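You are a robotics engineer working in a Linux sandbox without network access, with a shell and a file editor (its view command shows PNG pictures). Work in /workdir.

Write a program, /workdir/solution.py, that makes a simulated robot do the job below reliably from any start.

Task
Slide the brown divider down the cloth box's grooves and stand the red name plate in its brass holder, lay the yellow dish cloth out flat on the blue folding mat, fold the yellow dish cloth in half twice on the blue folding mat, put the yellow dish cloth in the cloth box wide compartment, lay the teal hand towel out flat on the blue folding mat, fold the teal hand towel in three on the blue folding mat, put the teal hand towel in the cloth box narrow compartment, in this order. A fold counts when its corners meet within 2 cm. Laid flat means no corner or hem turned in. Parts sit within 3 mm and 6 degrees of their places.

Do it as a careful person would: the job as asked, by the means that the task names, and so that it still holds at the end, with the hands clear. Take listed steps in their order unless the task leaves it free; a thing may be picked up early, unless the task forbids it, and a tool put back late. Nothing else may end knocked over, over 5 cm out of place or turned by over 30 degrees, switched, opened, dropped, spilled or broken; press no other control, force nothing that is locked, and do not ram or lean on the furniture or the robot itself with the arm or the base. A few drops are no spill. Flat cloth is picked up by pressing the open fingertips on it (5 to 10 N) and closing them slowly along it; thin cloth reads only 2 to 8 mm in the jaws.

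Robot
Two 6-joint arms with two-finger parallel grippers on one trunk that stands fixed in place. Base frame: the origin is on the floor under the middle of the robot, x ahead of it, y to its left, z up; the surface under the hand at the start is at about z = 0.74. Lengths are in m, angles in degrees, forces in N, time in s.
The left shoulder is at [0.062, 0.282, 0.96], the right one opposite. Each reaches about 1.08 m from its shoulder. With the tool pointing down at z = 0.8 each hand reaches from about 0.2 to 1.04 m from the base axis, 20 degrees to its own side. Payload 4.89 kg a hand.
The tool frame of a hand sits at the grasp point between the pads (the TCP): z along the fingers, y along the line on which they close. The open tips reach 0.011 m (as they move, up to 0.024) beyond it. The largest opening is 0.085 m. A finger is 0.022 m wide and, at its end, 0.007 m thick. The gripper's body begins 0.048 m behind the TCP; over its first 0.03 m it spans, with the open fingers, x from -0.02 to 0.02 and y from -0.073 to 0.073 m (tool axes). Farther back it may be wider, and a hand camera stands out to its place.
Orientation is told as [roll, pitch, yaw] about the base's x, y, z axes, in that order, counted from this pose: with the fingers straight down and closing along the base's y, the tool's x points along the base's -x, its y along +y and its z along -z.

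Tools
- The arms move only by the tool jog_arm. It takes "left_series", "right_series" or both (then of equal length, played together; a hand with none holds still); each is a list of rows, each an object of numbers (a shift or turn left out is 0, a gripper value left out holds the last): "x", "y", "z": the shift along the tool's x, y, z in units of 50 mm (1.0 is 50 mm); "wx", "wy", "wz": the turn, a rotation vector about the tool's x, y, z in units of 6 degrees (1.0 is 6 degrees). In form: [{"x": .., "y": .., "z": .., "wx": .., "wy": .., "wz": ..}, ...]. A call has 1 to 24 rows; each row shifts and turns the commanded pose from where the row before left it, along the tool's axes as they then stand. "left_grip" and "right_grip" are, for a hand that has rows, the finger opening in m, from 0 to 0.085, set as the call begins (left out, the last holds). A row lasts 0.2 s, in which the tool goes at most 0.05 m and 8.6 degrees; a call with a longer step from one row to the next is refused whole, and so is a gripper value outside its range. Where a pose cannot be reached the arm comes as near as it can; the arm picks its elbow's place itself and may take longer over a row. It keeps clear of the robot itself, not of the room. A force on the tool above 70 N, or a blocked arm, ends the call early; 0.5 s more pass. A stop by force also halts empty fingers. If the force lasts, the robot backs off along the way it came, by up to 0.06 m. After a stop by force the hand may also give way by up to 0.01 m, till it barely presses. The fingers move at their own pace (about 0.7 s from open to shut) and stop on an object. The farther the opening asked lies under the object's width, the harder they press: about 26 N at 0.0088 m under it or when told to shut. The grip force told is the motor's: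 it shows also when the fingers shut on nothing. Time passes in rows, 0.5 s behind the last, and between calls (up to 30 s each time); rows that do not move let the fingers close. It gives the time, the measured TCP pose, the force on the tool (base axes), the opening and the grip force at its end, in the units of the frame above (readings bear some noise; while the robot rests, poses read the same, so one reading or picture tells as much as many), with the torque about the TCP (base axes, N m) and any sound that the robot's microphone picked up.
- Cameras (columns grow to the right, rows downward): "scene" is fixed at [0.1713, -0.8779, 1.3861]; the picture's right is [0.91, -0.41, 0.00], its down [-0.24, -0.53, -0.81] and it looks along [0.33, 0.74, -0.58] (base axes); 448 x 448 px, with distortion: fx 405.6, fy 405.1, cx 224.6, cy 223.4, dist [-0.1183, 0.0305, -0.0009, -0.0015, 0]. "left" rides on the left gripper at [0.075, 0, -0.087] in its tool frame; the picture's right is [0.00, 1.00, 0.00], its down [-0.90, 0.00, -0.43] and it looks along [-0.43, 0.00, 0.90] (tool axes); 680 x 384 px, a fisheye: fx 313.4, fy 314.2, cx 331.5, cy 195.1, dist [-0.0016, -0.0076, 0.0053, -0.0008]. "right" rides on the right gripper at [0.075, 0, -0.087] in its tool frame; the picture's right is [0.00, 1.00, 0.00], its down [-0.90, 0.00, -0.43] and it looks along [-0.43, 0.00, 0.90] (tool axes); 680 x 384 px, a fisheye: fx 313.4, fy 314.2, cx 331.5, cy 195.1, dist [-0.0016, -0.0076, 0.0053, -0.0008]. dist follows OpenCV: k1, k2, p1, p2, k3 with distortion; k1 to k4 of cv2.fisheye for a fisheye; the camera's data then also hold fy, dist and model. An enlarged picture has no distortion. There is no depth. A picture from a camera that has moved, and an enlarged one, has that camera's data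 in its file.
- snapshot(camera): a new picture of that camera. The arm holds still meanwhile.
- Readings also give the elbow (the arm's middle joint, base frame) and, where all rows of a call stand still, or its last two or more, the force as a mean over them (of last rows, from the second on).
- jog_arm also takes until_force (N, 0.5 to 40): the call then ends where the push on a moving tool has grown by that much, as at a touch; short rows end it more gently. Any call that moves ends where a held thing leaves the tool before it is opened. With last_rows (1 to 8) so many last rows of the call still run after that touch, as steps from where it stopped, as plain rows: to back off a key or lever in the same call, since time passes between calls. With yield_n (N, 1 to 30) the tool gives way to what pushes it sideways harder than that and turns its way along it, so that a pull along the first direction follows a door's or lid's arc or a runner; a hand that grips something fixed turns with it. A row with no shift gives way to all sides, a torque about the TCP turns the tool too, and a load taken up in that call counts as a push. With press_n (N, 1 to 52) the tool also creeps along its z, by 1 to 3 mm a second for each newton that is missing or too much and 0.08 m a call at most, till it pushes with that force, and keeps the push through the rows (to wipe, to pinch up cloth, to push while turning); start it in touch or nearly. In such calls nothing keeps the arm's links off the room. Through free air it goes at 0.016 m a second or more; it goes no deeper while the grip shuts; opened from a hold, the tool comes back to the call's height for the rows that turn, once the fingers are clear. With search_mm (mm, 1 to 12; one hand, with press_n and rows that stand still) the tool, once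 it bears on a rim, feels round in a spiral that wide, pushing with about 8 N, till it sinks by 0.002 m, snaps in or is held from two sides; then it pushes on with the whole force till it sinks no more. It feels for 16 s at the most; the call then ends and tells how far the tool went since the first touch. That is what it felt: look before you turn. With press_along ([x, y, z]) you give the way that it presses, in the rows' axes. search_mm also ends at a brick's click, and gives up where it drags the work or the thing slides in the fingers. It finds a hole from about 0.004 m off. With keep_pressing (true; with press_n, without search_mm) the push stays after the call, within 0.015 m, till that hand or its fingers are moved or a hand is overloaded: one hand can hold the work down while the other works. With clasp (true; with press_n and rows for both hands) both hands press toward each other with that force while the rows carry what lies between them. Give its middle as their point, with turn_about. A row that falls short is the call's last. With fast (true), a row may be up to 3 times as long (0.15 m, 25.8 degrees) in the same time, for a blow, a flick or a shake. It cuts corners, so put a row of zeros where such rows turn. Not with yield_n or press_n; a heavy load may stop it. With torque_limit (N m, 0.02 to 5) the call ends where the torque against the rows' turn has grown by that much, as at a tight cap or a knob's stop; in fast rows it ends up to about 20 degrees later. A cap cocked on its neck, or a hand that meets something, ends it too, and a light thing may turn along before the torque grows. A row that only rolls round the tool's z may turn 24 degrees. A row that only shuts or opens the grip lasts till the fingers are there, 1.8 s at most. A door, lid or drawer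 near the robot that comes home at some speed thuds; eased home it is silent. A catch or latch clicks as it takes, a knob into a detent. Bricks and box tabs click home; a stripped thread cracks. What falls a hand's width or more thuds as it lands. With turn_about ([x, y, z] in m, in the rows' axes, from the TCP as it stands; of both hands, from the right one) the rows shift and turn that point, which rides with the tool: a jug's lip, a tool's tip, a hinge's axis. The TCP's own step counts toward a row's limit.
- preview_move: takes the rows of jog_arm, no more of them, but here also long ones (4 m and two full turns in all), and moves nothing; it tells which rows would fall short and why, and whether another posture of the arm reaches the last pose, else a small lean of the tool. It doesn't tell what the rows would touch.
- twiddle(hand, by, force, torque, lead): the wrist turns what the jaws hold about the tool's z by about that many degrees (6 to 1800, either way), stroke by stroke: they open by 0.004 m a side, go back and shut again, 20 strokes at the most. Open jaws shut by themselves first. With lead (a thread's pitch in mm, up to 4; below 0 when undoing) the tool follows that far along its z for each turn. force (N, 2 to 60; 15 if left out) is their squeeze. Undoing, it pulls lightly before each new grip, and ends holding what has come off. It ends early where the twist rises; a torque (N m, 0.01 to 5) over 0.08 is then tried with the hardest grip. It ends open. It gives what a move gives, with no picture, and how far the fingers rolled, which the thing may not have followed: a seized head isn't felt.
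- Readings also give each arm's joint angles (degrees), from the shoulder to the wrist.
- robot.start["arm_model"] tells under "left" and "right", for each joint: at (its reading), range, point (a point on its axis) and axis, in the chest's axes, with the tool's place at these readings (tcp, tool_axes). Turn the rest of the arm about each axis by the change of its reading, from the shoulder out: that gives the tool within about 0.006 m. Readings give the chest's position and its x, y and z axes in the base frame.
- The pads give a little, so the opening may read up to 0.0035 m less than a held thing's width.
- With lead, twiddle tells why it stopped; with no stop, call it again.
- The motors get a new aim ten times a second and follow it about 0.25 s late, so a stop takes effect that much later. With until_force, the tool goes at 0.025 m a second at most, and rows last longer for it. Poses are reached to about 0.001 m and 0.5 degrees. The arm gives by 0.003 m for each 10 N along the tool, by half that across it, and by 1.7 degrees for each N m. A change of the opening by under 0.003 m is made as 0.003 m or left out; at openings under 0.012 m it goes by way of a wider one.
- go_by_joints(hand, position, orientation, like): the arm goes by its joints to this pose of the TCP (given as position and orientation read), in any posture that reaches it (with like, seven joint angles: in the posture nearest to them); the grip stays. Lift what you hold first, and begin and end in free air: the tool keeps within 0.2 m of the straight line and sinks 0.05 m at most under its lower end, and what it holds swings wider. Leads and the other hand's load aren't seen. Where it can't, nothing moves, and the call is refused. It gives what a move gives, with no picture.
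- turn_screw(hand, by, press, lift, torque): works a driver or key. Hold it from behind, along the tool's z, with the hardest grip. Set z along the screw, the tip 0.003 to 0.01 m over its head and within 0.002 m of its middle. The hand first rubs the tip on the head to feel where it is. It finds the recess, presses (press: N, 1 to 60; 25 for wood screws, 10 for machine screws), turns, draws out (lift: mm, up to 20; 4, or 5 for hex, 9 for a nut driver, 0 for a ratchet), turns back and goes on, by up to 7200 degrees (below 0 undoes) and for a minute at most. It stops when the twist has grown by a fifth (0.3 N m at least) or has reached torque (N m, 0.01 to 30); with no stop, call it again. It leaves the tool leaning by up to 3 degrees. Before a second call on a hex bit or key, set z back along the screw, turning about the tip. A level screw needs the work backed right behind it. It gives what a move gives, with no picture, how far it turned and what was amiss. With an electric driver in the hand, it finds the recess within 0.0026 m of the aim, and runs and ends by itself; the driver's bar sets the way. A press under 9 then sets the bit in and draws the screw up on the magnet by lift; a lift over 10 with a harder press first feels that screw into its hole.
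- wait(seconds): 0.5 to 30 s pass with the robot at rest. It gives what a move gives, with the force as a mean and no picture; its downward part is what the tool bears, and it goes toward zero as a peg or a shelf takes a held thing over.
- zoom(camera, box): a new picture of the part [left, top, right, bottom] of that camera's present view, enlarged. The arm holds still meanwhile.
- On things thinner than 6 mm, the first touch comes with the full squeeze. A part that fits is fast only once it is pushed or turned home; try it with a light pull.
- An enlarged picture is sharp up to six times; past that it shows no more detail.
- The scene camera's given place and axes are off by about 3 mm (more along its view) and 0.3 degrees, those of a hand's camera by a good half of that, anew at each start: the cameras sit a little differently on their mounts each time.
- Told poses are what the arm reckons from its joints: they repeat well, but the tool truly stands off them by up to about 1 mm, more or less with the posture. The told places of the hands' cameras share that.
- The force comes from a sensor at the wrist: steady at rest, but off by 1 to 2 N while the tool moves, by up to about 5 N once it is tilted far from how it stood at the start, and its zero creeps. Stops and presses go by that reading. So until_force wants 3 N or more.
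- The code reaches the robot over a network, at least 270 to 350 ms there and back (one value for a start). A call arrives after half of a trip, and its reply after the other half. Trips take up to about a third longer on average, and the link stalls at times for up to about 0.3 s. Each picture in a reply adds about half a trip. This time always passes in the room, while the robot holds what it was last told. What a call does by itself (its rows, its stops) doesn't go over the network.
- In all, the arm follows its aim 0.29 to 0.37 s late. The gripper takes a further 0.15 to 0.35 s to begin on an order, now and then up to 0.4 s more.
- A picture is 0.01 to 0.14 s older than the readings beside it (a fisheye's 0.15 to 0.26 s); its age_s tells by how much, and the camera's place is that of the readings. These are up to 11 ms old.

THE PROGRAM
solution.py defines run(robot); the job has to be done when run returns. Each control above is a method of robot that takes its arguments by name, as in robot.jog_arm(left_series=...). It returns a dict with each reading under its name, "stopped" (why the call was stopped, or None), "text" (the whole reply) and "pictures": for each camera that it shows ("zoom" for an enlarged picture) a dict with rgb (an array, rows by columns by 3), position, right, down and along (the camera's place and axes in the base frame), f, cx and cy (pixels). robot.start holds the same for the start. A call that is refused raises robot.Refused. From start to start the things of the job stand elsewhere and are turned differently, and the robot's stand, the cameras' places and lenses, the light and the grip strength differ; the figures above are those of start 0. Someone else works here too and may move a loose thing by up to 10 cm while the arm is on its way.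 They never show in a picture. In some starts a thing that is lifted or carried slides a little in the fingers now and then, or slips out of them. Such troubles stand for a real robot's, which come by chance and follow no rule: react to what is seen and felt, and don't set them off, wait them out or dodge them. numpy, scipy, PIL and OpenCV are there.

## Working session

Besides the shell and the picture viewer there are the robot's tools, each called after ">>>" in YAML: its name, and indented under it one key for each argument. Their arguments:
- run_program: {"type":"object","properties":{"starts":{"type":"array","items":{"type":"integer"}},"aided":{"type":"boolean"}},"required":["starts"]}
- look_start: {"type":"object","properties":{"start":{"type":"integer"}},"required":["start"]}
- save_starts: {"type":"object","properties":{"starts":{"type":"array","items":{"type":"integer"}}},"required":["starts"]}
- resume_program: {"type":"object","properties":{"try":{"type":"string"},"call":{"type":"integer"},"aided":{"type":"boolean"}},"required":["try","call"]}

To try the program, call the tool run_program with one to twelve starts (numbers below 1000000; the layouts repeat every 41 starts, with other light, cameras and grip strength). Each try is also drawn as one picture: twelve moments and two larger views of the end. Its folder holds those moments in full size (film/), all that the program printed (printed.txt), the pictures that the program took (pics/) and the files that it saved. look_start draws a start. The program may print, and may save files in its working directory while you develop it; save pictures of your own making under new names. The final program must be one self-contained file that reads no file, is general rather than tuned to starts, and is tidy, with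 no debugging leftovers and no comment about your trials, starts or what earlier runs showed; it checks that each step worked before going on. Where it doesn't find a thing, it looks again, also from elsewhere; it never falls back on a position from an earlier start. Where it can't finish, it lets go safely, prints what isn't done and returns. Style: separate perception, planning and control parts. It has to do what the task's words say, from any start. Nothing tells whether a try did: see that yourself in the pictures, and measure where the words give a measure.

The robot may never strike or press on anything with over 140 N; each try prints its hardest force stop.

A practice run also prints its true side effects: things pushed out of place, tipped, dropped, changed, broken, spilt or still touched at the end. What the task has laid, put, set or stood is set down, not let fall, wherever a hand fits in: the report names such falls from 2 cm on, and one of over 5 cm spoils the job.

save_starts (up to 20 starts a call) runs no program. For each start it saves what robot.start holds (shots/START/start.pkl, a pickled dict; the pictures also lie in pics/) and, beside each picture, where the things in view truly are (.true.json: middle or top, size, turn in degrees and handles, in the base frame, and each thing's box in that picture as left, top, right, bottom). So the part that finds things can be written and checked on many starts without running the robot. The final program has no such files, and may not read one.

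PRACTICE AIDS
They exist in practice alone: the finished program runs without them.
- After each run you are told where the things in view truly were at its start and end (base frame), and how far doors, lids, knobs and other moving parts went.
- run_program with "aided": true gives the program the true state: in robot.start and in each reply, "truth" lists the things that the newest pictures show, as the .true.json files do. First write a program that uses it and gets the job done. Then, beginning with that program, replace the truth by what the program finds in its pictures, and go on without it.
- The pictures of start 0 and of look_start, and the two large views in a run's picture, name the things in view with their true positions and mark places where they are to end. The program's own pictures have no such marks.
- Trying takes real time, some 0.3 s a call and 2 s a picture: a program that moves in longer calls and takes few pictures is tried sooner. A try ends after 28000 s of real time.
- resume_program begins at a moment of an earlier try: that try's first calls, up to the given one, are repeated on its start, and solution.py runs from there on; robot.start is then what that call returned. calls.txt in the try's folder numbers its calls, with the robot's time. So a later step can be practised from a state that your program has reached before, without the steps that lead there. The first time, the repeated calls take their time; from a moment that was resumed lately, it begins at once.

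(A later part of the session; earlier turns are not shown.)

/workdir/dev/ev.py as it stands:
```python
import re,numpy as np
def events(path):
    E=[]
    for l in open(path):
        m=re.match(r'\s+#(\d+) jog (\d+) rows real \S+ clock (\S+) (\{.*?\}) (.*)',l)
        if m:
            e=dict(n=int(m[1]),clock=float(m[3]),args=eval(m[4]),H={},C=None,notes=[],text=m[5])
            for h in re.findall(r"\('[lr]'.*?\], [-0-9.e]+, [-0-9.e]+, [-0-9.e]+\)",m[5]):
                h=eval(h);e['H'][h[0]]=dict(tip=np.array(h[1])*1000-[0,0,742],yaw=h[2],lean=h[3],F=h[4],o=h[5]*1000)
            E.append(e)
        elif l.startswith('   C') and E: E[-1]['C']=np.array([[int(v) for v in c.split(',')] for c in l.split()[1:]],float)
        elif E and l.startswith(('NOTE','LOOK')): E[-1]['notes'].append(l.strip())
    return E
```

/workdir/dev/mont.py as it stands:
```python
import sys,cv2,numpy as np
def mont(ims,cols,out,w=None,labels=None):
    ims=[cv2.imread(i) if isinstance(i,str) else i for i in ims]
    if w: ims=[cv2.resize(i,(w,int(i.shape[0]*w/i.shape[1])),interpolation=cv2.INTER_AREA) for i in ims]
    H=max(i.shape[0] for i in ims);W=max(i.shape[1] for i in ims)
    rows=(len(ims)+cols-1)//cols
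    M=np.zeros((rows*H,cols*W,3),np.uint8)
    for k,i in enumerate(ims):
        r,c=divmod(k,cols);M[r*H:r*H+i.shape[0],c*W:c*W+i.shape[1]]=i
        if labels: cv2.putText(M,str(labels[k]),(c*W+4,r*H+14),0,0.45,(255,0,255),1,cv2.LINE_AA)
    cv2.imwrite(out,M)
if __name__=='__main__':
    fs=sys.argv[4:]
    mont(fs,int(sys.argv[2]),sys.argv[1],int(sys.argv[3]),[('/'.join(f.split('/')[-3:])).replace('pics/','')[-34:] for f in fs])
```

```bash
cd /workdir && diff dev/src_v4/26_plan_cloth.py src/26_plan_cloth.py | grep '^<' | cut -c3- | head -230
```

```text
PINCH_OPENING, GATHERED, RELEASE_OPENING = 0.048, 0.013, 0.024
MOST_DRAPE_TURN = 80.0                # as far as both wrists turn with their cameras facing outward
    inset = FINGER_HALF_WIDTH + 0.005 + 0.01 * ramp(vertex.angle, 88.0, 68.0)
    places = [(-0.19, 1.27 * cloth.side), (-0.19, 1.1 * cloth.side), (0.08, 0.03), (0.11, 0.01)]
    return (pinch.poses + [pinch.held(pinch.point, 0.18)]
            + [pinch.held(site.world([-0.03, 0.0]) + along * way, height, turn) for along, height in places]), way
    end = cloth.side / 2 - CORNER_BITE
    profile = [(end - cloth.side - 0.015, cloth.side), (end - cloth.side - 0.005, cloth.side - 0.05), (end - 0.03, 0.024), (end, 0.01)]
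    return [{hand: within_reach(hand, replace(pose, tip=at_height(site.world([way * x, middle + SIDE[hand] * gap / 2]),
                                                                  MAT_Z + z)), spare=0.008)
             for hand, pose in hanging.items()} for x, z in profile], way * site.axes[0]


def scoop_track(pose, hem, way, flap, rise):
    """A fingertip takes the hem of a flap that lies turned back on the cloth, and lifts it over its crease."""
    profile = [(0.0, 0.004), (0.5, 0.004 + 0.9 * rise), (1.1, 0.004 + rise), (1.7, 0.003)]
    return [replace(pose, tip=at_height(hem + share * flap * way, MAT_Z + height)) for share, height in profile]
    """A stroke that turns a flap out."""
    length = max(length, 0.016)
    hem = crease - (length + FINGERTIP) * way
    start = Pose(at_height(hem - 0.008 * way, MAT_Z + 0.004), bearing(way) + 90.0)
    return [start] + scoop_track(start, hem, way, length + 0.005, 0.55 * length - 0.003)


def ridge_pinches(sheet, side, share, layers=1, insets=(0.028, 0.028)):
    """Pinches at both ends of the line that runs along a side, that share of the way to the opposite one."""
    near, far = np.array(sheet.ends(side)), np.array(sheet.ends(side + 2))[::-1]
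    start, end = near + share * (far - near)
    along = unit(end - start)
    return [Pinch(point, left_of(along), layers=layers) for point in (start + insets[0] * along, end - insets[1] * along)]


def draping_tracks(pinches, length, centre, way, last_lean):
    """Lift a cloth by its middle line so that the halves hang together, and draw them that way down onto the centre."""
    middle = (pinches[0].point + pinches[1].point) / 2
    turn = np.clip(wrap(bearing(way) - bearing(pinches[0].across)), -MOST_DRAPE_TURN, MOST_DRAPE_TURN)
    way = turned(pinches[0].across, turn)
    hang, end = length - PINCH_OPENING / 2, (length - PINCH_OPENING) / 2
    start = centre + (end - hang - 0.09) * way
    landing = [(end - hang - 0.07, hang + 0.002, 0.0), (end - hang - 0.02, hang - 0.02, 5.0),
               (end - 0.025, 0.024, 15.0 + last_lean / 3), (end, 0.01, last_lean)]
    places = [(middle + share * (start - middle), length + 0.015, share * turn, 0.0) for share in np.linspace(0.0, 1.0, 7)]
    places += [(centre + x * way, z, turn, lean) for x, z, lean in landing]
    return [pinch.poses + [pinch.held(xy + turned(pinch.point - middle, angle), z, angle, lean * way)
                           for xy, z, angle, lean in places] for pinch in pinches]


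def halving(sheet, centre, way):
    """Fold a flat cloth in half, its crease facing that way."""
    side = sheet.side_facing(-way)
    return draping_tracks(ridge_pinches(sheet, side, 0.5), sheet.depth(side) / 2, centre, way, 30.0)

def quartering(sheet, side, centre, way):
    """Fold a cloth whose crease faces that way in half again, so that the new crease does and that side ends on top.
    Fingertips gather only the layer they touch. So at the open edge the hand first
    pushes the upper hem back, then leans outward to bear on the lower one.
    """
    order = 1 if left_of(sheet.inward(side)) @ way < 0.0 else -1
    pinches = ridge_pinches(sheet, side, 0.5, 2, (0.015, 0.013)[::order])[::order]
    at_hems, at_crease = draping_tracks(pinches, sheet.depth(side) / 2, centre, way, 0.0)
    outward = [unit((first.tip - second.tip)[:2]) for first, second in zip(at_hems, at_crease)]
    leaned = [[replace(pose, lean=pose.lean + lean * out) for pose, out in zip(track, outward)]
              for track, lean in ((at_hems, 15.0), (at_crease, -12.0))]
    return [[at_hems[0].shifted(0.012 * outward[0]), at_hems[0]] + leaned[0], 2 * leaned[1][:1] + leaned[1]]


def arc_track(pinch, goal, rise, last_lean=0.0):
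    """Pinch, then go to the goal in an arc."""
    travel = goal - pinch.point
    arc = [((1 - direction(angle)[0]) / 2, direction(angle)[1]) for angle in np.linspace(0.0, 180.0, 9)[1:]]
    return pinch.poses + [pinch.held(pinch.point + share * travel, rise * lift + 0.012 * share,
                                     lean=last_lean * share * unit(travel)) for share, lift in arc]


def pleating(sheet, side):
    """Lift the line a third in from a side and lay it on the opposite hem, which folds the cloth in three."""
    pinches, hems = ridge_pinches(sheet, side, 0.345), ridge_pinches(sheet, side, 1.0)
    return [arc_track(pinch, hem.point - (0.008 + pinch.opening / 2) * pinch.across, 0.04, 15.0)
            for pinch, hem in zip(pinches, hems)], pinches[0].across


def crease_pinch(sheet, side, offset, layers):
    """A pinch of the crease along a side of a folded cloth, `offset` from its middle."""
    middle, inward = np.mean(sheet.ends(side), axis=0), sheet.inward(side)
    along = -left_of(inward)
    aside = np.abs((sheet.outline - middle) @ along - offset)
    beside = sheet.outline[aside < aside.min() + FINGER_HALF_WIDTH]
    return Pinch.at_edge(middle + offset * along + np.min((beside - middle) @ inward) * inward, inward, CREASE_BITE, layers)
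    """Take a folded cloth by the crease that faces the box, and draw it in over the wall."""
    pinch = crease_pinch(sheet, side, 0.0, 4)
    turn = wrap(space.yaw + 90.0 - bearing(pinch.across))
    places = ((wall + 0.03, 0.06), (wall - 0.03, 0.06), (-0.055, 0.035), (-0.085, 0.02), (-0.082, 0.016))
    return [pinch.poses + [pinch.held(pinch.point, 0.035)] + [pinch.held(space.world([0.0, y]), z, turn) for y, z in places]]
    pinches = [crease_pinch(sheet, side, offset, 3) for offset in offsets]
    end = sheet.depth(side) / 2 - CREASE_BITE
    places = ((end - 0.03, 0.125), (end - 0.03, 0.078), (end + 0.004, 0.036), (end + 0.004, 0.024))
    return [arc_track(pinch, goal, 0.15) for pinch in pinches if not pinch.touches(keep_off)]
```

```bash
cd /workdir && cat dev/rec.py dev/common.py dev/one.py dev/full.py dev/hook.py dev/b.sh dev/build.sh dev/t37.py dev/shots.py dev/keys.py; ls runs | tail -20
```

```text
# records every cloth look (with truth when aided) and the pinches that follow it
REC={'n':0,'last':None}
def _dump():
    r=REC['last'];pickle.dump(r,open('look_%02d.pkl'%r['n'],'wb'))
_mc=measure_cloth
def measure_cloth(cloth,pictures,region,z,box):
    sh=_mc(cloth,pictures,region,z,box)
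    rig=REC['rig']
    pics=[{**p.data,'position':p.position,'right':p.axes[0],'down':p.axes[1],'along':p.axes[2],'rgb':cv2.imencode('.jpg',np.asarray(p.data['rgb']),[1,98,cv2.IMWRITE_JPEG_SAMPLING_FACTOR,cv2.IMWRITE_JPEG_SAMPLING_FACTOR_444])[1].tobytes()} for p in pictures]
    cast=-np.log(pictures[0].rgb[0,0]/(np.asarray(pictures[0].data['rgb'])[0,0]+2.0))[[0,2]]
    REC['last']=dict(n=REC['n'],pics=pics,cast=cast,frame=region,cloth=cloth.name,truth=truth(rig,cloth.name),call=NCALL[0],z=z,pinches=[],note='',box=(box.centre,box.yaw))
    REC['n']+=1;_dump()
    if sh is not None:
        s=sh.sheet
        print('LOOK',REC['n']-1,cloth.name[0],'call',NCALL[0],'area %.3f'%(sh.area/cloth.side**2),'len',(s.lengths*1000).round(),'cd',(s.corner_dents*1000).round(),'sd',(s.side_dents*1000).round(),tc(rig,cloth.name))
    return sh
def note(t):
    REC['last']['note']+=t+' ';print('NOTE',t);_dump()
_h=ClothHands.pinch
def _h2(self,opened,shut,*a,**k):
    for p in shut.values(): REC['last']['pinches'].append((p.tip[:2],direction(p.yaw)))
    _dump();r=_h(self,opened,shut,*a,**k)
    if not r: note('!PINCH')
    return r
ClothHands.pinch=_h2
_hh=ClothJob.handle
def _hh2(self,*a,**k):
    r=_hh(self,*a,**k)
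    if r is None and 'NOPATH' not in REC['last']['note']: note('!NOPATH')
    return r
ClothJob.handle=_hh2
_cc=ClothHands.carry
def _cc2(self,*a,**k):
    r=_cc(self,*a,**k)
    if not r: note('!LOST')
    return r
ClothHands.carry=_cc2
_p=ClothHands.shut
def _p2(self,hands):
    _p(self,hands);note('/'.join('%s%.1f'%(h[0],1000*self.rig.opening(h)) for h in sorted(hands)))
ClothHands.shut=_p2
def _noted(f,t):
    def g(*a,**k):
        note(t);return f(*a,**k)
    return g
flipping=_noted(flipping,'FLIP');smoothing_track=_noted(smoothing_track,'s')
clearing_tracks=_noted(clearing_tracks,'CLEAR')
ClothJob.stow=_noted(ClothJob.stow,'STOW');ClothJob.unfold=_noted(ClothJob.unfold,'UNFOLD')
_ri=Rig.__init__
def _ri2(self,robot):
    _ri(self,robot);REC['rig']=self
Rig.__init__=_ri2
def lab(robot,mx,my,cloth,fitted=()):
    rig=Rig(robot);b=Bench(rig)
    b.mat=Rect(np.array([mx,my]),MAT_SIZE,0.0)
    b.box=Rect(b.mat.world([0.0075,-0.35]),BOX_SIZE,0.0)
    rig.obstacles=room_obstacles(b.mat)+box_obstacles(b.box,[DIVIDER,NAME_PLATE]);b.fitted=[DIVIDER,NAME_PLATE]
    rig.parking={h:parking_pose(h,b.mat) for h in HANDS}
    for h in HANDS: rig.cast[h]=colour_cast(rig.snapshot(h),b.mat)
    J=(DishClothJob if cloth is DISH_CLOTH else HandTowelJob)(b);J.tolerance=0.02
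    return J
def tipshot(rig,h,r=0.045):
    t=rig.pose(h).tip
    keep(rig.close_up(h,t+r*np.array([[1,1,0],[1,-1,0],[-1,1,0],[-1,-1,0],[0,0,1]])).data)
def spread(J,tag=''):
    c=np.array(truth(J.rig,J.cloth.name)['own_corners'])*1000
    s=Sheet(J.shape.outline)
    _b.print(tag,np.int32((c-c.mean(0)).round()).tolist(),'max %.0f'%max(distance(a,b) for a in c for b in c),'len',np.int32((s.lengths*1000).round()).tolist())
WATCH=[None]
_c3=Rig._call
def _c4(self,control,**a):
    r=_c3(self,control,**a)
    t=WATCH[0] and control=='jog_arm' and truth(self,WATCH[0])
    if t: print('   C',' '.join('%d,%d,%d'%(round(c[0]*1000),round(c[1]*1000),round(c[2]*1000-742)) for c in t['own_corners']))
    return r
Rig._call=_c4
_fin=ClothJob.finish
def _fin2(self):
    WATCH[0]=self.cloth.name
    try: _fin(self)
    except StepFailed as e:
        _b.print('FAILED',e)
        if self.bench.box.overhang(self.shape.centre)>0: raise
# one cloth per start; stops at a clock limit
class Timeout(Exception): pass
_lk=ClothJob.look
def _lk2(self,*a):
    _lk(self,*a)
    if self.rig.readings['clock']>LIMIT+(150 if self.shape.area<0.7*self.cloth.side**2 and self.shape.sheet.side_dents.max()<0.008 else 0): raise Timeout()
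ClothJob.look=_lk2
@guarded
def run(robot):
    rig=Rig(robot);bench=Bench(rig);bench.survey()
    key=KEYS.get(round(robot.start['left_position'][0]*1e4),0);mode=MODES[key]
    if mode=='D': PartJob(bench,DIVIDER).fit()
    bench.find_box()
    J=DishClothJob(bench,HAND_TOWEL) if mode=='Y' else HandTowelJob(bench,DISH_CLOTH)
    WATCH[0]=J.cloth.name
    try: J.finish();_b.print('DONE')
    except (StepFailed,Timeout) as e: _b.print('FAILED',e)
    side(rig,at_height(J.shape.centre,0.75),0.15)
ClothJob.finish=_fin2
run=guarded(run)

import pickle, time, traceback
def truth(rig,name):
    for t in rig.readings.get('truth',[]) or []:
        if t['name'].startswith(name): return t
def tc(rig,name):
    t=truth(rig,name)
    return t and (t['own_corners'],t['lies_open'],t['top_z'])
def guarded(f):
    def run(robot):
        try: f(robot)
        except Exception:
            print(traceback.format_exc());_b.print(traceback.format_exc()[-90:])
    return run
NCALL=[0]
_oc=Rig._call
def _lc(self,control,**a):
    t=time.time();r=_oc(self,control,**a);NCALL[0]+=1
    if control=='jog_arm':
        hs=[h for h in HANDS if h+'_series' in a]
        print('  #%d jog %d rows real %.1f clock %.1f'%(NCALL[0],len(a[hs[0]+'_series']),time.time()-t,r['clock']),{k:v for k,v in a.items() if 'series' not in k},*[(h[0],self.pose(h).tip.round(4).tolist(),round(float(self.pose(h).yaw),1),self.pose(h).lean.round(1).tolist(),r[h+'_ft_force'],r[h+'_opening'],r[h+'_grasp_force'],round(float(r[h+'_ft_torque'][0]),3)) for h in hs],('TOUCH '+r['stopped'][11:32] if 'as much as' in (r['stopped'] or '') else (r['stopped'] or '')[:200]),[l[:260] for l in r['text'].split('\n') if not l.startswith(('left_','right_','chest','clock','left joints','right joints')) and not (r['stopped'] and r['stopped'][:25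] in l)] or '')
    return r
Rig._call=_lc

def side(rig,point,half=0.07):
    if 'scene' not in rig.lens: rig.lens['scene']=rig._call('snapshot',camera='scene')['pictures']['scene']
    d=rig.lens['scene']
    A=np.array([d['right'],d['down'],d['along']]);s=A@(np.array(point)-d['position'])
    u=s[:2]/s[2];r2=u@u;u=u*(1+d['dist'][0]*r2+d['dist'][1]*r2*r2)
    c=np.array([d['cx'],d['cy']])+d['f']*u;w=max(20,d['f']*half/s[2])
    box=[int(np.clip(v,0,448)) for v in (*(c-w),*(c+w))]
    try: keep(rig._call('zoom',camera='scene',box=box)['pictures']['zoom'])
    except Exception as e: print('side',e)
def keep(d):
    im=np.asarray(d['rgb']).astype(np.float32);im=np.clip(im*(215/np.percentile(im,99)),0,255).astype(np.uint8)
    cv2.imwrite('shot%03d.jpg'%NCALL[0],im[:,:,::-1])
#!/bin/bash
cd /workdir; dev/build.sh dev/hook.py dev/rec.py dev/common.py "$@"
#!/bin/bash
# usage: build.sh [dev tails...]  -> solution.py ; also dev/lib.py
cd /workdir
cat src/*.py > dev/lib.py
if [ $# -eq 0 ]; then cp dev/lib.py solution.py; else cat dev/lib.py dev/log.py "$@" > solution.py; fi
python3 -m py_compile solution.py && echo built; date
@guarded
def run(robot):
    J=lab(robot,0.52,-0.08,DISH_CLOTH);rig=J.rig;WATCH[0]='yellow'
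    J.look();J.lift_and_lay([],False);J.look();J.smooth()
    _b.print(J.fold() and J.stow())
    side(rig,at_height(J.shape.centre,0.75),0.13)
# extra pictures at the clasps and after the folds
SHOT=[False]
_fl=ClothJob.flip
def _fl2(self,*a,**k):
    SHOT[0]=True;_fl(self,*a,**k);SHOT[0]=False;side(self.rig,at_height(self.shape.centre,0.75),0.15)
ClothJob.flip=_fl2
_mv=Rig.move
def _mv2(self,*w,**k):
    r=_mv(self,*w,**k)
    if SHOT[0] and k.get('grip')==CLASP_OPENING:
        for h in sorted(w[0]): tipshot(self,h)
    return r
Rig.move=_mv2
import sys,pickle
st=[int(a) for a in sys.argv[1:]]
open('/workdir/dev/_keys.py','w').write('KEYS=%r\n'%{round(pickle.load(open(f'/workdir/shots/{s}/start.pkl','rb'))['left_position'][0]*1e4):k for k,s in enumerate(st)})
063_start22
063_start23
063_start4
063_start6
064_start7
065_start7
066_start7
067_start7
068_start0
068_start1
068_start11
068_start17
068_start18
068_start2
068_start20
068_start21
068_start22
068_start4
068_start5
068_start7
```

```bash
cd /workdir && grep -n "def stowing_by_ends" -A28 dev/src_v1/26_plan_cloth.py; sed -n '/class HandTowelJob/,$p' dev/src_v4/42_job_cloth.py; sed -n '/def lay/,/def put_down/p' dev/src_v4/32_cloth_hands.py; grep -n "def compartment" -A10 src/*.py; grep -n "BOX_" src/13_parts.py | head; cat dev/rt.py dev/sumlog.py dev/cl.py dev/log.py
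```

```text
187:def stowing_by_ends(sheet, compartment):
188-    """Take a folded strip by both ends and lower it, taut, into the compartment."""
189-    first = int(np.argmin(sheet.lengths[:2] + sheet.lengths[2:]))
190-    pinches = [side_pinch(sheet, side, sheet.lengths[side] / 2, 0.028, 3) for side in (first, first + 2)]
191-    line = pinches[0].point - pinches[1].point
192-    turn = wrap(compartment.yaw + 90.0 - bearing(line), period=180.0)
193-    tracks = []
194-    for pinch, sign in zip(pinches, (1, -1)):
195-        outward = sign * direction(bearing(line) + turn)
196-        goal = Pose(at_height(compartment.centre + outward * (np.linalg.norm(line) / 2), BOX_FLOOR_Z + 0.007),
197-                    pinch.yaw + turn)
198-        tracks.append(pinch.poses() + [Pose(at_height(pinch.point, MAT_Z + 0.1), pinch.yaw), goal.at(MAT_Z + 0.1),
199-                                       goal, sweep_off(goal, outward, 0.015)])
200-    return pinches, tracks
201-
class HandTowelJob(ClothJob):
    cloth, wide, stowing, parts = HAND_TOWEL, False, staticmethod(lifting_in), (1, 3)

    def fold(self):
        """Tells whether the towel ends folded in three."""
        for _ in range(2):
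            if self.lies_flat(0.013):
                tracks, way = pleating(self.shape.sheet, self.shape.curled_side(self.site.axes[0]) + 2)
                self.crease_way = self.loose_way = -way
                self.make_fold(tracks, way)
        return self.is_folded(self.parts)

src/13_parts.py:45:def compartment(box, wide):
src/13_parts.py-46-    """The floor of the box on one side of the divider."""
src/13_parts.py-47-    sign = 1.0 if wide else -1.0
src/13_parts.py-48-    ends = DIVIDER.seat_offset + sign * PART_THICKNESS / 2, sign * (BOX_SIZE[0] / 2 - BOX_WALL)
src/13_parts.py-49-    return Rect(box.world([np.mean(ends), 0.0]), np.array([np.ptp(ends), BOX_SIZE[1] - 2 * BOX_WALL]), box.yaw)
src/13_parts.py-50-
src/13_parts.py-51-
src/13_parts.py-52-def spot_box(picture, mat):
src/13_parts.py-53-    """The box's rim, roughly; or None."""
src/13_parts.py-54-    table = table_top(mat)
src/13_parts.py-55-    raster = Raster(table.corners(), 0.003)
5:BOX_SIZE, BOX_WALL, BOX_RIM_Z = np.array([0.312, 0.296]), 0.006, TABLE_Z + 0.036
32:        return Frame(at_height(box.world([self.seat_offset, 0.0]), BOX_FLOOR_Z + self.height / 2),
48:    ends = DIVIDER.seat_offset + sign * PART_THICKNESS / 2, sign * (BOX_SIZE[0] / 2 - BOX_WALL)
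49:    return Rect(box.world([np.mean(ends), 0.0]), np.array([np.ptp(ends), BOX_SIZE[1] - 2 * BOX_WALL]), box.yaw)
56:    colours = chroma(raster.view(picture, BOX_RIM_Z))
64:    blob = raster.blob(coloured & (np.linalg.norm(raster.xy - middle, axis=-1) < 0.3), 0.09, 0.6 * BOX_SIZE.prod())
65:    return None if blob is None else replace(Rect.around(raster.xy[blob]), size=BOX_SIZE)
69:    return fit_top(picture, rough, BOX_RIM_Z, (0.024, 0.012, 0.006), is_wood)
74:    errors = side_errors(box, trace_rect(picture, box, BOX_RIM_Z, 0.012, is_wood))
import sys,glob;sys.path.insert(0,'/workdir/dev')
from ev import *
# retakes: corner relative to the tip (along way, sideways outward, z)
for d in sys.argv[1:]:
    E=events(d+'/log.txt');cl='?';tag='';area=0
    for i,e in enumerate(E):
        for n in e['notes']:
            if n.startswith('LOOK'): cl=n.split()[2];area=float(n.split()[6]);tag='lay'
            if 'FLIP' in n: tag='FLIP'
            if n=='NOTE s': tag='s'
        g=[v for k,v in e['args'].items() if 'grip' in k]
        if not(g and abs(g[0]-0.046)<1e-6 and len(e['H'])==2 and tag!='s'): continue
        if i+6>=len(E): continue
        j=max(k for k in range(i) if 'press_n' in E[k]['args'])+1
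        j0=j-5
        for h in 'lr':
            if any(h not in E[k]['H'] for k in (j0,j,i-2,i-1,i,i+3,i+4)): continue
            L=E[i-2];way=(e['H'][h]['tip']-L['H'][h]['tip'])[:2];way/=np.linalg.norm(way)
            if L['C'] is None: continue
            k=np.linalg.norm(L['C']-L['H'][h]['tip'],axis=1).argmin()
            if np.linalg.norm(L['C'][k]-L['H'][h]['tip'])>40: continue
            o='l' if h=='r' else 'r';out=(e['H'][h]['tip']-e['H'][o]['tip'])[:2];out/=np.linalg.norm(out)
            way=np.array([-out[1],out[0]])*np.sign(np.array([-out[1],out[0]])@way)
            def rel(x,ref=None):
                if x['C'] is None: return '    -     '
                t=(ref or x)['H'][h]['tip'];v=x['C'][k]-t
                return '%3d %3d %2d'%(v[:2]@way,v[:2]@out,x['C'][k][2])
            z0=E[j0-1]['C'][k][2] if E[j0-1]['C'] is not None else -1
            print(d.split('start')[1].rjust(2),cl,'%.2f'%area,tag.ljust(4),'#%3d'%e['n'],h,'z0 %2d o%4.1f'%(z0,E[j]['H'][h]['o']),'land',rel(L),'o%.1f F%d'%(L['H'][h]['o'],L['H'][h]['F'][2]),'|rel',rel(E[i-1],L),'|46',rel(e,L),'|cl',rel(E[i+3],L),'o%.1f'%E[i+3]['H'][h]['o'],'|laid',rel(E[i+4]),'o%.1f'%E[i+4]['H'][h]['o'],'|end',rel(E[i+6],E[i+4]))
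import sys,re,ast
import numpy as np
def rows(path):
    out=[]
    for l in open(path):
        l=l.rstrip()
        if l.startswith('LOOK'): out.append([l,[]])
        elif l.startswith('NOTE') and out: out[-1][1].append(l[5:])
        elif re.match(r'(Stopped|Done: fold|Traceback|\w*Error)',l): out.append([l,[]])
    return out
def spread(c,name):
    c=np.array(c)
    if name=='y':
        d=np.linalg.norm(c[:,None]-c[None],axis=2);dx=np.linalg.norm(c[:,None,:2]-c[None,:,:2],axis=2)
        if d.max()<0.12: return 'Q %d(xy %d)'%(1000*d.max(),1000*dx.max())
        p=min(([(0,1),(2,3)],[(0,3),(1,2)]),key=lambda p:max(d[a] for a in p))
        if max(d[a] for a in p)<0.08: return 'H '+'/'.join('%d'%(1000*d[a]) for a in p)
    return ''
allr='-a' in sys.argv
for p in [a for a in sys.argv[1:] if a[0]!='-']:
    print('==',p);R=rows(p+'/log.txt');prev=False;n=0
    for l,notes in R:
        if not l.startswith('LOOK'): print('  ',l[:110]);continue
        key=any(re.match('F1|F2|F3|FLIP|STOW|UNFOLD|CLEAR|FIX',x) for x in notes)
        m=re.match(r'LOOK (\d+) (\w) call (\d+) area ([\d.]+) len \[(.*?)\] cd \[(.*?)\] sd \[(.*?)\] (.*)',l)
        if key or prev or allr:
            try: t=ast.literal_eval(m[8])
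            except Exception: t=None
            f=lambda s:' '.join(x.rstrip('.') for x in s.split())
            print('  ',('(+%d) '%n if n else '')+m[1],m[2],'c'+m[3],m[4],'['+f(m[5])+']','sd',max(float(x) for x in m[7].split()),spread(t[0],m[2]) if t else '','top %d'%((t[2]-.742)*1000) if t else '',' '.join(notes).replace('s s','ss').replace('s s','ss'));n=0
        else: n+=1
        prev=key or (prev and bool(notes) and float(m[4])<0.56 and 'UNFOLD' not in notes and False)
import sys,re
# corner log: python3 dev/cl.py log first last
a,b=int(sys.argv[2]),int(sys.argv[3]);n=0;last=''
for l in open(sys.argv[1]):
    m=re.match(r'\s+#(\d+) jog (\d+) rows real \S+ clock (\S+) (\{.*?\}) (.*)',l)
    if m:
        n=int(m[1]);s='#%d'%n+('P' if 'press' in m[4] else '')
        for h in re.findall(r"\('[lr]'.*?\], [-0-9.e]+, [-0-9.e]+, [-0-9.e]+\)",m[5]):
            h=eval(h)
            if h[1][2]<0.9: s+=' %s %.0f %.0f %.1f F%.0f o%.1f'%(h[0],h[1][0]*1000,h[1][1]*1000,h[1][2]*1000-742,h[4][2],h[5]*1000)
    elif a<=n<=b:
        if l.startswith('   C'):
            if l!=last and ' o' in s: print(s,'|',l[5:].strip())
            last=l
        elif not l.startswith('LOOK'): print(l.rstrip()[:150])
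import builtins as _b
_LOG=open('log.txt','w')
def print(*a,**k):
    _b.print(*a,file=_LOG,flush=True)
```

```bash
cd /workdir && python3 dev/sumlog.py runs/068_start{0,2,4,7,11,17} | cut -c1-260; python3 dev/rt.py runs/068_start{0,2,4,7,11,17}
```

```text
== runs/068_start0
   (+3) 3 y c105 1.007 [285 283 285 285] sd 3.0  top 11 FLIP l4.4/r3.7 l1.5/r1.5
   4 y c130 0.496 [285 143 288 136] sd 2.0 H 3/7 top 15 FLIP l6.3/r5.2 l5.2/r2.2
   5 y c157 0.252 [135 143 153 146] sd 10.0 Q 47(xy 45) top 32 STOW r3.3
   6 y c186 0.245 [139 156 144 129] sd 6.0 Q 47(xy 47) top 41 
== runs/068_start2
   (+8) 8 y c194 1.014 [287 289 285 284] sd 2.0  top 13 FLIP l2.9/r2.3 l1.6/r4.0
   9 y c219 0.475 [286 138 283 134] sd 8.0 H 8/25 top 23 FLIP l4.3/r7.6 l1.6/r1.6
   10 y c245 0.249 [136 150 139 145] sd 5.0 Q 28(xy 25) top 28 STOW r3.2
   11 y c272 0.260 [141 154 146 150] sd 13.0 Q 40(xy 38) top 33 
== runs/068_start4
   (+9) 9 y c249 1.017 [288 287 285 286] sd 2.0  top 12 FLIP l2.9/r1.9 l1.6/r2.9
   10 y c275 0.502 [289 139 284 144] sd 2.0 H 15/5 top 21 FLIP l10.4/r11.2 l2.9/r2.4
   11 y c304 0.248 [141 142 142 142] sd 2.0 Q 18(xy 15) top 21 STOW r4.5
   12 y c333 0.272 [147 158 166 135] sd 20.0 Q 47(xy 47) top 27 
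== runs/068_start7
   (+3) 3 y c97 1.002 [286 282 286 284] sd 3.0  top 13 FLIP l2.9/r2.4 l1.6/r1.6
   4 y c123 0.496 [285 139 284 142] sd 1.0 H 5/8 top 15 FLIP l7.7/r9.6 l1.6/r2.4
   5 y c150 0.244 [140 142 139 140] sd 1.0 Q 15(xy 11) top 21 STOW r3.5
   6 y c180 0.254 [136 150 145 144] sd 4.0 Q 30(xy 28) top 23 
== runs/068_start11
   (+6) 6 y c166 0.999 [284 280 284 289] sd 3.0  top 13 FLIP l1.9/r6.7 l1.6/r4.5
   7 y c191 0.492 [288 141 288 138] sd 6.0 H 10/20 top 17 FLIP l3.8/r9.6 l3.8/r2.9
   8 y c218 0.242 [137 138 136 148] sd 3.0 Q 30(xy 30) top 23 STOW r3.8
   9 y c245 0.241 [135 145 148 132] sd 8.0 Q 36(xy 35) top 28 
== runs/068_start17
   (+2) 2 y c79 1.002 [283 285 284 284] sd 1.0  top 10 FLIP l2.9/r2.9 l1.6/r1.6
   3 y c103 0.501 [285 140 286 143] sd 2.0 H 4/6 top 8 FLIP l7.5/r6.0 l7.3/r2.3
   4 y c130 0.242 [136 143 141 139] sd 1.0 Q 17(xy 13) top 18 STOW r6.8
   5 y c158 0.240 [138 139 143 137] sd 1.0 Q 20(xy 12) top 23 
 0 y 0.29 lay  # 64 r z0  1 o 3.3 land -15  13  2 o3.0 F2 |rel -15   3  5 |46  35   0 23 |cl  14  -2 30 o1.9 |laid   9  -2 31 o1.9 |end  23   1  1
 0 y 0.71 lay  # 91 l z0  1 o 4.1 land   0  16  5 o2.2 F0 |rel  12  14 15 |46  13  14 15 |cl  14  14 15 o1.5 |laid   4  14 19 o1.5 |end  11  15  3
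 0 y 0.71 lay  # 91 r z0  1 o 4.4 land   0  13  7 o2.2 F0 |rel  10  13 15 |46  11  13 15 |cl  15  13 15 o1.5 |laid   4  14 20 o1.5 |end   9  14  8
 0 y 1.01 FLIP #116 l z0  1 o 4.4 land   0   9 21 o3.3 F2 |rel  14  12 13 |46  17  12 11 |cl  14  14  8 o1.5 |laid   0  15 12 o1.5 |end   6  15  3
 0 y 1.01 FLIP #116 r z0  7 o 3.7 land  -1  14  8 o2.2 F0 |rel   9  13 16 |46  12  12 16 |cl  14  13 16 o1.5 |laid   4  13 20 o1.5 |end  10  14  7
 0 y 0.50 FLIP #143 l z0  1 o 6.3 land  -2  13  8 o5.9 F5 |rel  -2  14 16 |46  14  13 22 |cl  15  14 44 o5.2 |laid  14  12 46 o4.8 |end  41   6 54
 2 y 0.18 lay  # 37 l z0  0 o 3.2 land   0  11  4 o2.9 F0 |rel  -4   5  1 |46   1   7  5 |cl  15  -1 10 o2.3 |laid   1   0 16 o2.3 |end  13  -4 16
 2 y 0.69 lay  # 64 l z0  1 o 2.3 land  -8  22 21 o2.3 F0 |rel  -8   9 20 |46  34  21 16 |cl  16  21  4 o0.0 |laid  11  -8  6 o0.0 |end  12   0 11
 2 y 0.69 lay  # 64 r z0  1 o 3.6 land   0  18  7 o2.3 F0 |rel   9  17 15 |46  12  17 16 |cl  14  17 16 o1.6 |laid   4  17 19 o1.6 |end  10  16  7
 2 y 1.00 lay  #121 l z0  8 o 2.3 land   0  13 27 o2.0 F4 |rel  11  12 25 |46  22  13  8 |cl  17   9 12 o3.2 |laid   4   6 17 o2.9 |end  14   4 12
 2 y 1.00 lay  #121 r z0  5 o 2.0 land   0   7 19 o2.0 F0 |rel  13   7  1 |46  13   7  1 |cl  18   3  1 o0.0 |laid -13   1  1 o0.0 |end -13   1  1
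 2 y 0.99 lay  #180 l z0  1 o 4.0 land   0   5  2 o2.9 F2 |rel  -3   0 20 |46  10   3 17 |cl  14   8 14 o1.6 |laid   4   7 19 o1.6 |end  10  10  7
 2 y 0.99 lay  #180 r z0  1 o 2.9 land   0  17  4 o2.9 F0 |rel   6  14 21 |46  16  16 15 |cl  15  16 15 o1.6 |laid   5  16 19 o1.6 |end  11  16  3
 2 y 1.01 FLIP #205 l z0  1 o 2.9 land   0  18  5 o2.9 F0 |rel   1  11 24 |46  14  13 18 |cl  15  14 18 o1.6 |laid   6  13 21 o1.6 |end  13  14  7
 2 y 1.01 FLIP #205 r z0  8 o 2.3 land   1 -11 20 o2.0 F8 |rel  13  -4 16 |46  20  -4 14 |cl  20  -9  9 o4.0 |laid   3  -8 14 o2.9 |end  12  -6  3
 2 y 0.47 FLIP #231 l z0  1 o 4.3 land  -1   4  5 o3.6 F3 |rel -13   5  6 |46   2   7 22 |cl  14   8 19 o1.6 |laid   5   8 23 o1.6 |end   7   6 13
 4 y 0.18 lay  # 42 l z0 -1 o 4.5 land  10   5  1 o2.9 F3 |rel   8  -7  1 |46   6  -7  2 |cl  15  -8  1 o1.6 |laid  -1  -9  5 o1.6 |end  -9   2  1
 4 y 0.37 lay  # 70 l z0 12 o 2.9 land   0  18 13 o1.9 F0 |rel   8  17  6 |46  11  16  2 |cl  16  14  1 o1.9 |laid  -1  15  6 o1.9 |end   6  13  2
 4 y 0.37 lay  # 70 r z0  1 o 2.4 land   0  15  4 o2.4 F1 |rel  12 -11 18 |46  37  -9  9 |cl  15  -8  7 o1.6 |laid   1  -8 11 o1.6 |end   1  -6  1
 4 y 0.14 lay  #117 l z0  2 o 3.5 land -14  20  5 o2.9 F0 |rel -14  22 13 |46  -9  23 14 |cl   6  22 13 o2.4 |laid -13  21 15 o2.4 |end -11  22 14
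 4 y 0.14 lay  #117 r z0  5 o 3.5 land -18  -9 14 o3.5 F3 |rel -25 -15 23 |46 -21 -14 22 |cl   1 -13 23 o4.5 |laid  -8 -12 27 o3.2 |end -10 -19 28
 4 y 0.73 lay  #145 l z0 16 o 7.7 land  -1  -3 19 o4.8 F6 |rel  -3  11 27 |46   1   9 20 |cl  15   3 11 o1.6 |laid   3   2 14 o1.6 |end   8   1  8
 4 y 0.73 lay  #145 r z0  5 o 3.2 land   0   0 35 o2.9 F1 |rel  13  -6 30 |46  33  -2  3 |cl  32  -2  2 o0.0 |laid  -1  -7  2 o0.0 |end  -1  -6  2
 4 y 0.81 lay  #174 l z0  4 o 4.0 land   0  12  6 o2.9 F0 |rel   3   8 20 |46   8  10 18 |cl  16  11 17 o1.6 |laid   5  12 21 o1.6 |end  10  13  9
 4 y 0.81 lay  #174 r z0  1 o 3.2 land  -1  16  5 o3.2 F0 |rel   7  18 17 |46  15  18 14 |cl  15  14 13 o2.4 |laid   3  15 17 o2.4 |end  13  13  8
 4 y 1.00 lay  #219 l z0  7 o 2.4 land   0   8 15 o2.4 F0 |rel  13   8 22 |46  12  12 14 |cl  14  11 15 o1.6 |laid   5  13 19 o1.6 |end  12  17  4
 4 y 1.00 lay  #219 r z0  3 o 4.0 land   0  13  7 o2.9 F0 |rel   9  12 15 |46  14  12 16 |cl  17  10 17 o1.6 |laid   5   7 21 o1.6 |end  12   5  5
 4 y 1.02 FLIP #261 l z0  3 o 2.9 land   0  17  5 o2.9 F0 |rel   3  14 21 |46   3  14 21 |cl  14  16 18 o1.6 |laid   5  15 22 o1.6 |end  13  17  7
 4 y 1.02 FLIP #261 r z0 13 o 1.9 land   0  -3 27 o1.9 F0 |rel  13   0 28 |46  32   2  7 |cl  14   0  3 o2.9 |laid   0   1  8 o2.9 |end  12   0  3
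 4 y 0.50 FLIP #290 l z0  2 o10.4 land   1  -3 13 o10.4 F1 |rel   3  -3 20 |46   9  -1 17 |cl  11   5  7 o2.9 |laid   0   1 14 o2.4 |end   2   3 12
 7 y 0.24 lay  # 54 l z0 -1 o 2.4 land   0  13  5 o2.4 F0 |rel -10  15  7 |46  -7  14  7 |cl   3  14  6 o0.0 |laid -18   5 15 o0.0 |end -18   5 15
 7 y 0.24 lay  # 54 r z0 -1 o 5.1 land  -7 -24  4 o3.2 F2 |rel -13 -22  5 |46 -14 -22  7 |cl  -1 -22  4 o3.5 |laid -14 -11 20 o3.2 |end -17   9 48
 7 y 0.68 lay  # 82 l z0 15 o 4.0 land  -7  22  7 o2.4 F1 |rel   4  19 23 |46  17  21 16 |cl  14  21 17 o1.6 |laid   4  23 20 o1.6 |end   7  25 12
 7 y 1.00 FLIP #109 l z0  1 o 2.9 land   0   8  4 o2.9 F0 |rel  10   9 18 |46  11   9 18 |cl  14   9 17 o1.6 |laid   5   8 22 o1.6 |end  11   7 10
 7 y 1.00 FLIP #109 r z0  1 o 2.4 land   0  17  5 o2.4 F1 |rel   0  12 28 |46  11  15 23 |cl  14  14 21 o1.6 |laid   6  16 23 o1.6 |end  12  18 11
 7 y 0.50 FLIP #136 l z0  8 o 7.7 land   0  10 16 o7.7 F0 |rel  -1  16 12 |46   7  18 15 |cl  12  18 11 o1.6 |laid   0  15 16 o1.6 |end   1  16 15
11 y 0.22 lay  # 38 l z0 -1 o 1.9 land   0  12  4 o1.9 F1 |rel   7   6  7 |46  13   3  1 |cl  14   4  1 o0.0 |laid  -3 -11  1 o0.0 |end  -4 -12  1
11 y 0.22 lay  # 38 r z0 -1 o 4.5 land -13   4  6 o4.5 F5 |rel -25   4  6 |46 -15   4  3 |cl   5   4  2 o4.5 |laid -15   4  6 o4.5 |end  -5   9 14
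11 y 0.32 lay  # 65 l z0  8 o 4.8 land   0  17 14 o2.6 F3 |rel   1  23 12 |46   6  24 10 |cl  17  22  2 o4.8 |laid -13  26  0 o1.6 |end -12  28  0
11 y 0.32 lay  # 65 r z0  1 o 2.6 land   0  15  6 o2.6 F0 |rel  -7   2  8 |46  -7   2  8 |cl  14   0 23 o1.9 |laid   7   0 26 o1.9 |end  10   4 12
11 y 0.48 lay  # 92 l z0 11 o 3.2 land   0   9 17 o2.9 F1 |rel -10   9 16 |46  -2   8 17 |cl  19   6  2 o0.0 |laid   0   3  3 o16.0 |end   9   7  4
11 y 0.48 lay  # 92 r z0  6 o 4.8 land -13  -1  4 o1.9 F2 |rel -26   0  4 |46 -17  -2  6 |cl   6  12 23 o0.0 |laid -13  18 16 o16.0 |end  -6  26 14
11 y 1.00 lay  #152 l z0  3 o 2.9 land   0   5 19 o2.9 F0 |rel  13   3 22 |46  23   7  1 |cl  15  10  1 o1.6 |laid  -1   9  5 o1.6 |end   6  14  2
11 y 1.00 lay  #152 r z0  6 o 2.6 land   0  13  9 o2.6 F0 |rel  14  13 15 |46  15  13 14 |cl  15  13 14 o1.6 |laid   4  11 19 o1.6 |end  11  11  4
11 y 1.00 FLIP #177 l z0  4 o 1.9 land   0 -11 26 o1.9 F1 |rel  13   3 26 |46  25  10  6 |cl  17  10  4 o1.6 |laid   3   8  4 o1.6 |end   5   9  3
11 y 1.00 FLIP #177 r z0  4 o 6.7 land  -2  10 19 o7.0 F3 |rel  13  13 13 |46  19  11 12 |cl  14   7 22 o4.5 |laid   7   8 25 o1.6 |end  20   6 15
11 y 0.49 FLIP #204 l z0  1 o 3.8 land   0   0  8 o3.8 F1 |rel  -6   3 16 |46   0   4 19 |cl  15   6 20 o3.8 |laid   4   7 23 o3.2 |end   0  11 18
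17 y 0.23 lay  # 38 l z0  1 o 2.9 land   0  17  8 o2.9 F0 |rel   3  16 16 |46  15  16 15 |cl  15  17 15 o1.6 |laid   4  17 18 o1.6 |end  11  18  4
17 y 0.71 lay  # 65 l z0  4 o 2.9 land   0  12  6 o2.9 F0 |rel  12  13 15 |46  12  13 15 |cl  16  13 14 o1.6 |laid   4  13 19 o1.6 |end   9  14  7
17 y 0.71 lay  # 65 r z0  1 o 2.9 land  -1  17  5 o2.9 F0 |rel  11  13 14 |46  12  13 14 |cl  16  13 14 o1.6 |laid   4  13 20 o1.6 |end  10  13  6
17 y 1.00 FLIP # 89 l z0  6 o 2.9 land  -1  21  4 o2.9 F0 |rel   9  21 18 |46  11  21 18 |cl  15  21 17 o1.6 |laid   4  20 21 o1.6 |end  12  20  6
17 y 1.00 FLIP # 89 r z0  1 o 2.9 land   0  12  5 o2.9 F0 |rel   9  13 17 |46  10  13 17 |cl  14  13 17 o1.6 |laid   5  10 22 o1.6 |end  12  11  7
17 y 0.50 FLIP #116 l z0  1 o 7.5 land  -6   8  6 o3.9 F6 |rel -17   6 10 |46  -5   9  6 |cl  14   6  6 o7.3 |laid   0   5 11 o2.9 |end   8   9 18
```

```bash
cd /workdir && cat dev/looks.py; python3 dev/looks.py 3 520 runs/068_start7/look_05.pkl runs/068_start7/look_06.pkl runs/068_start17/look_04.pkl runs/068_start4/look_11.pkl runs/068_start11/look_08.pkl runs/068_start2/look_10.pkl
```

```text
import sys,glob,pickle;sys.path.insert(0,'/workdir/dev')
from lib import *
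from mont import mont
def load_look(f):
    r=pickle.load(open(f,'rb'))
    for d in r['pics']:
        if isinstance(d['rgb'],bytes): d['rgb']=cv2.imdecode(np.frombuffer(d['rgb'],np.uint8),1)
    r['P']=[Picture(d,r['cast']) for d in r['pics']]
    r['cl']=DISH_CLOTH if r['cloth'][0]=='y' else HAND_TOWEL
    r['bx']=Rect(r['box'][0],BOX_SIZE,r['box'][1]) if 'box' in r else Rect(np.array([0.,-2]),BOX_SIZE,0.)
    return r
def shape_of(r): return measure_cloth(r['cl'],r['P'],r['frame'],r.get('z',MAT_Z),r['bx'])
def draw(f,px=300,half=0.22,height=False,centre=None):
    r=load_look(f);z=r.get('z',MAT_Z)
    sh=shape_of(r)
    c=(r['frame'].min(0)+r['frame'].max(0))/2 if centre is None else centre
    if half is None: half=np.ptp(r['frame'],axis=0).max()/2
    ra=Raster([c-half,c+half-1e-6],2*half/px/2)
    im=ra.view(r['P'][0],z)
    im=np.clip(im*(200/np.percentile(im,99)),0,255).astype(np.uint8)[:,:,::-1]
    if height and sh is not None:
        H=sh.raster.read(sh.heights,ra.xy);M=sh.raster.read(sh.mask,ra.xy)>.5
        im=np.where(M[...,None],cv2.applyColorMap(np.clip((H+0.004)/height*255,0,255).astype(np.uint8),cv2.COLORMAP_TURBO),im)
    im=cv2.resize(im,(px,px),interpolation=cv2.INTER_AREA)
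    q=lambda p:tuple(int(v) for v in ((np.array(p[:2])-ra.origin)/ra.step/2)[::-1])
    if r['truth']:
        for p in r['truth']['own_corners']: cv2.circle(im,q(p),2,(0,0,255),-1)
    if sh is not None:
      for v in sh.vertices:
        cv2.circle(im,q(v.point),5,(255,255,255),1)
        if v.cornerness>0.05: cv2.putText(im,'%d'%min(9,v.cornerness*10),q(v.point-0.02*v.inward),0,0.4,(255,255,255),1)
    for p,d in r['pinches']: cv2.line(im,q(p-0.011*d),q(p+0.011*d),(255,0,255),2)
    lab=f.split('start')[1].replace('/look','').replace('.pkl','')+(' %.2f'%r['truth']['lies_open'] if r['truth'] else '')+' c%d'%r['call']+' '+r.get('note','')
    cv2.putText(im,lab,(3,12),0,0.42,(0,255,0),1,cv2.LINE_AA)
    return im
if __name__=='__main__':
    cols=int(sys.argv[1]);px=int(sys.argv[2]);ims=[]
    for g in sys.argv[3:]:
        ims+= [draw(f,px) for f in sorted(glob.glob(g if g.endswith('pkl') else g+'/look*.pkl'))]
        if not g.endswith('pkl'):
            while len(ims)%cols: ims.append(np.zeros((px,px,3),np.uint8))
    mont(ims,cols,'/tmp/m.png')
```

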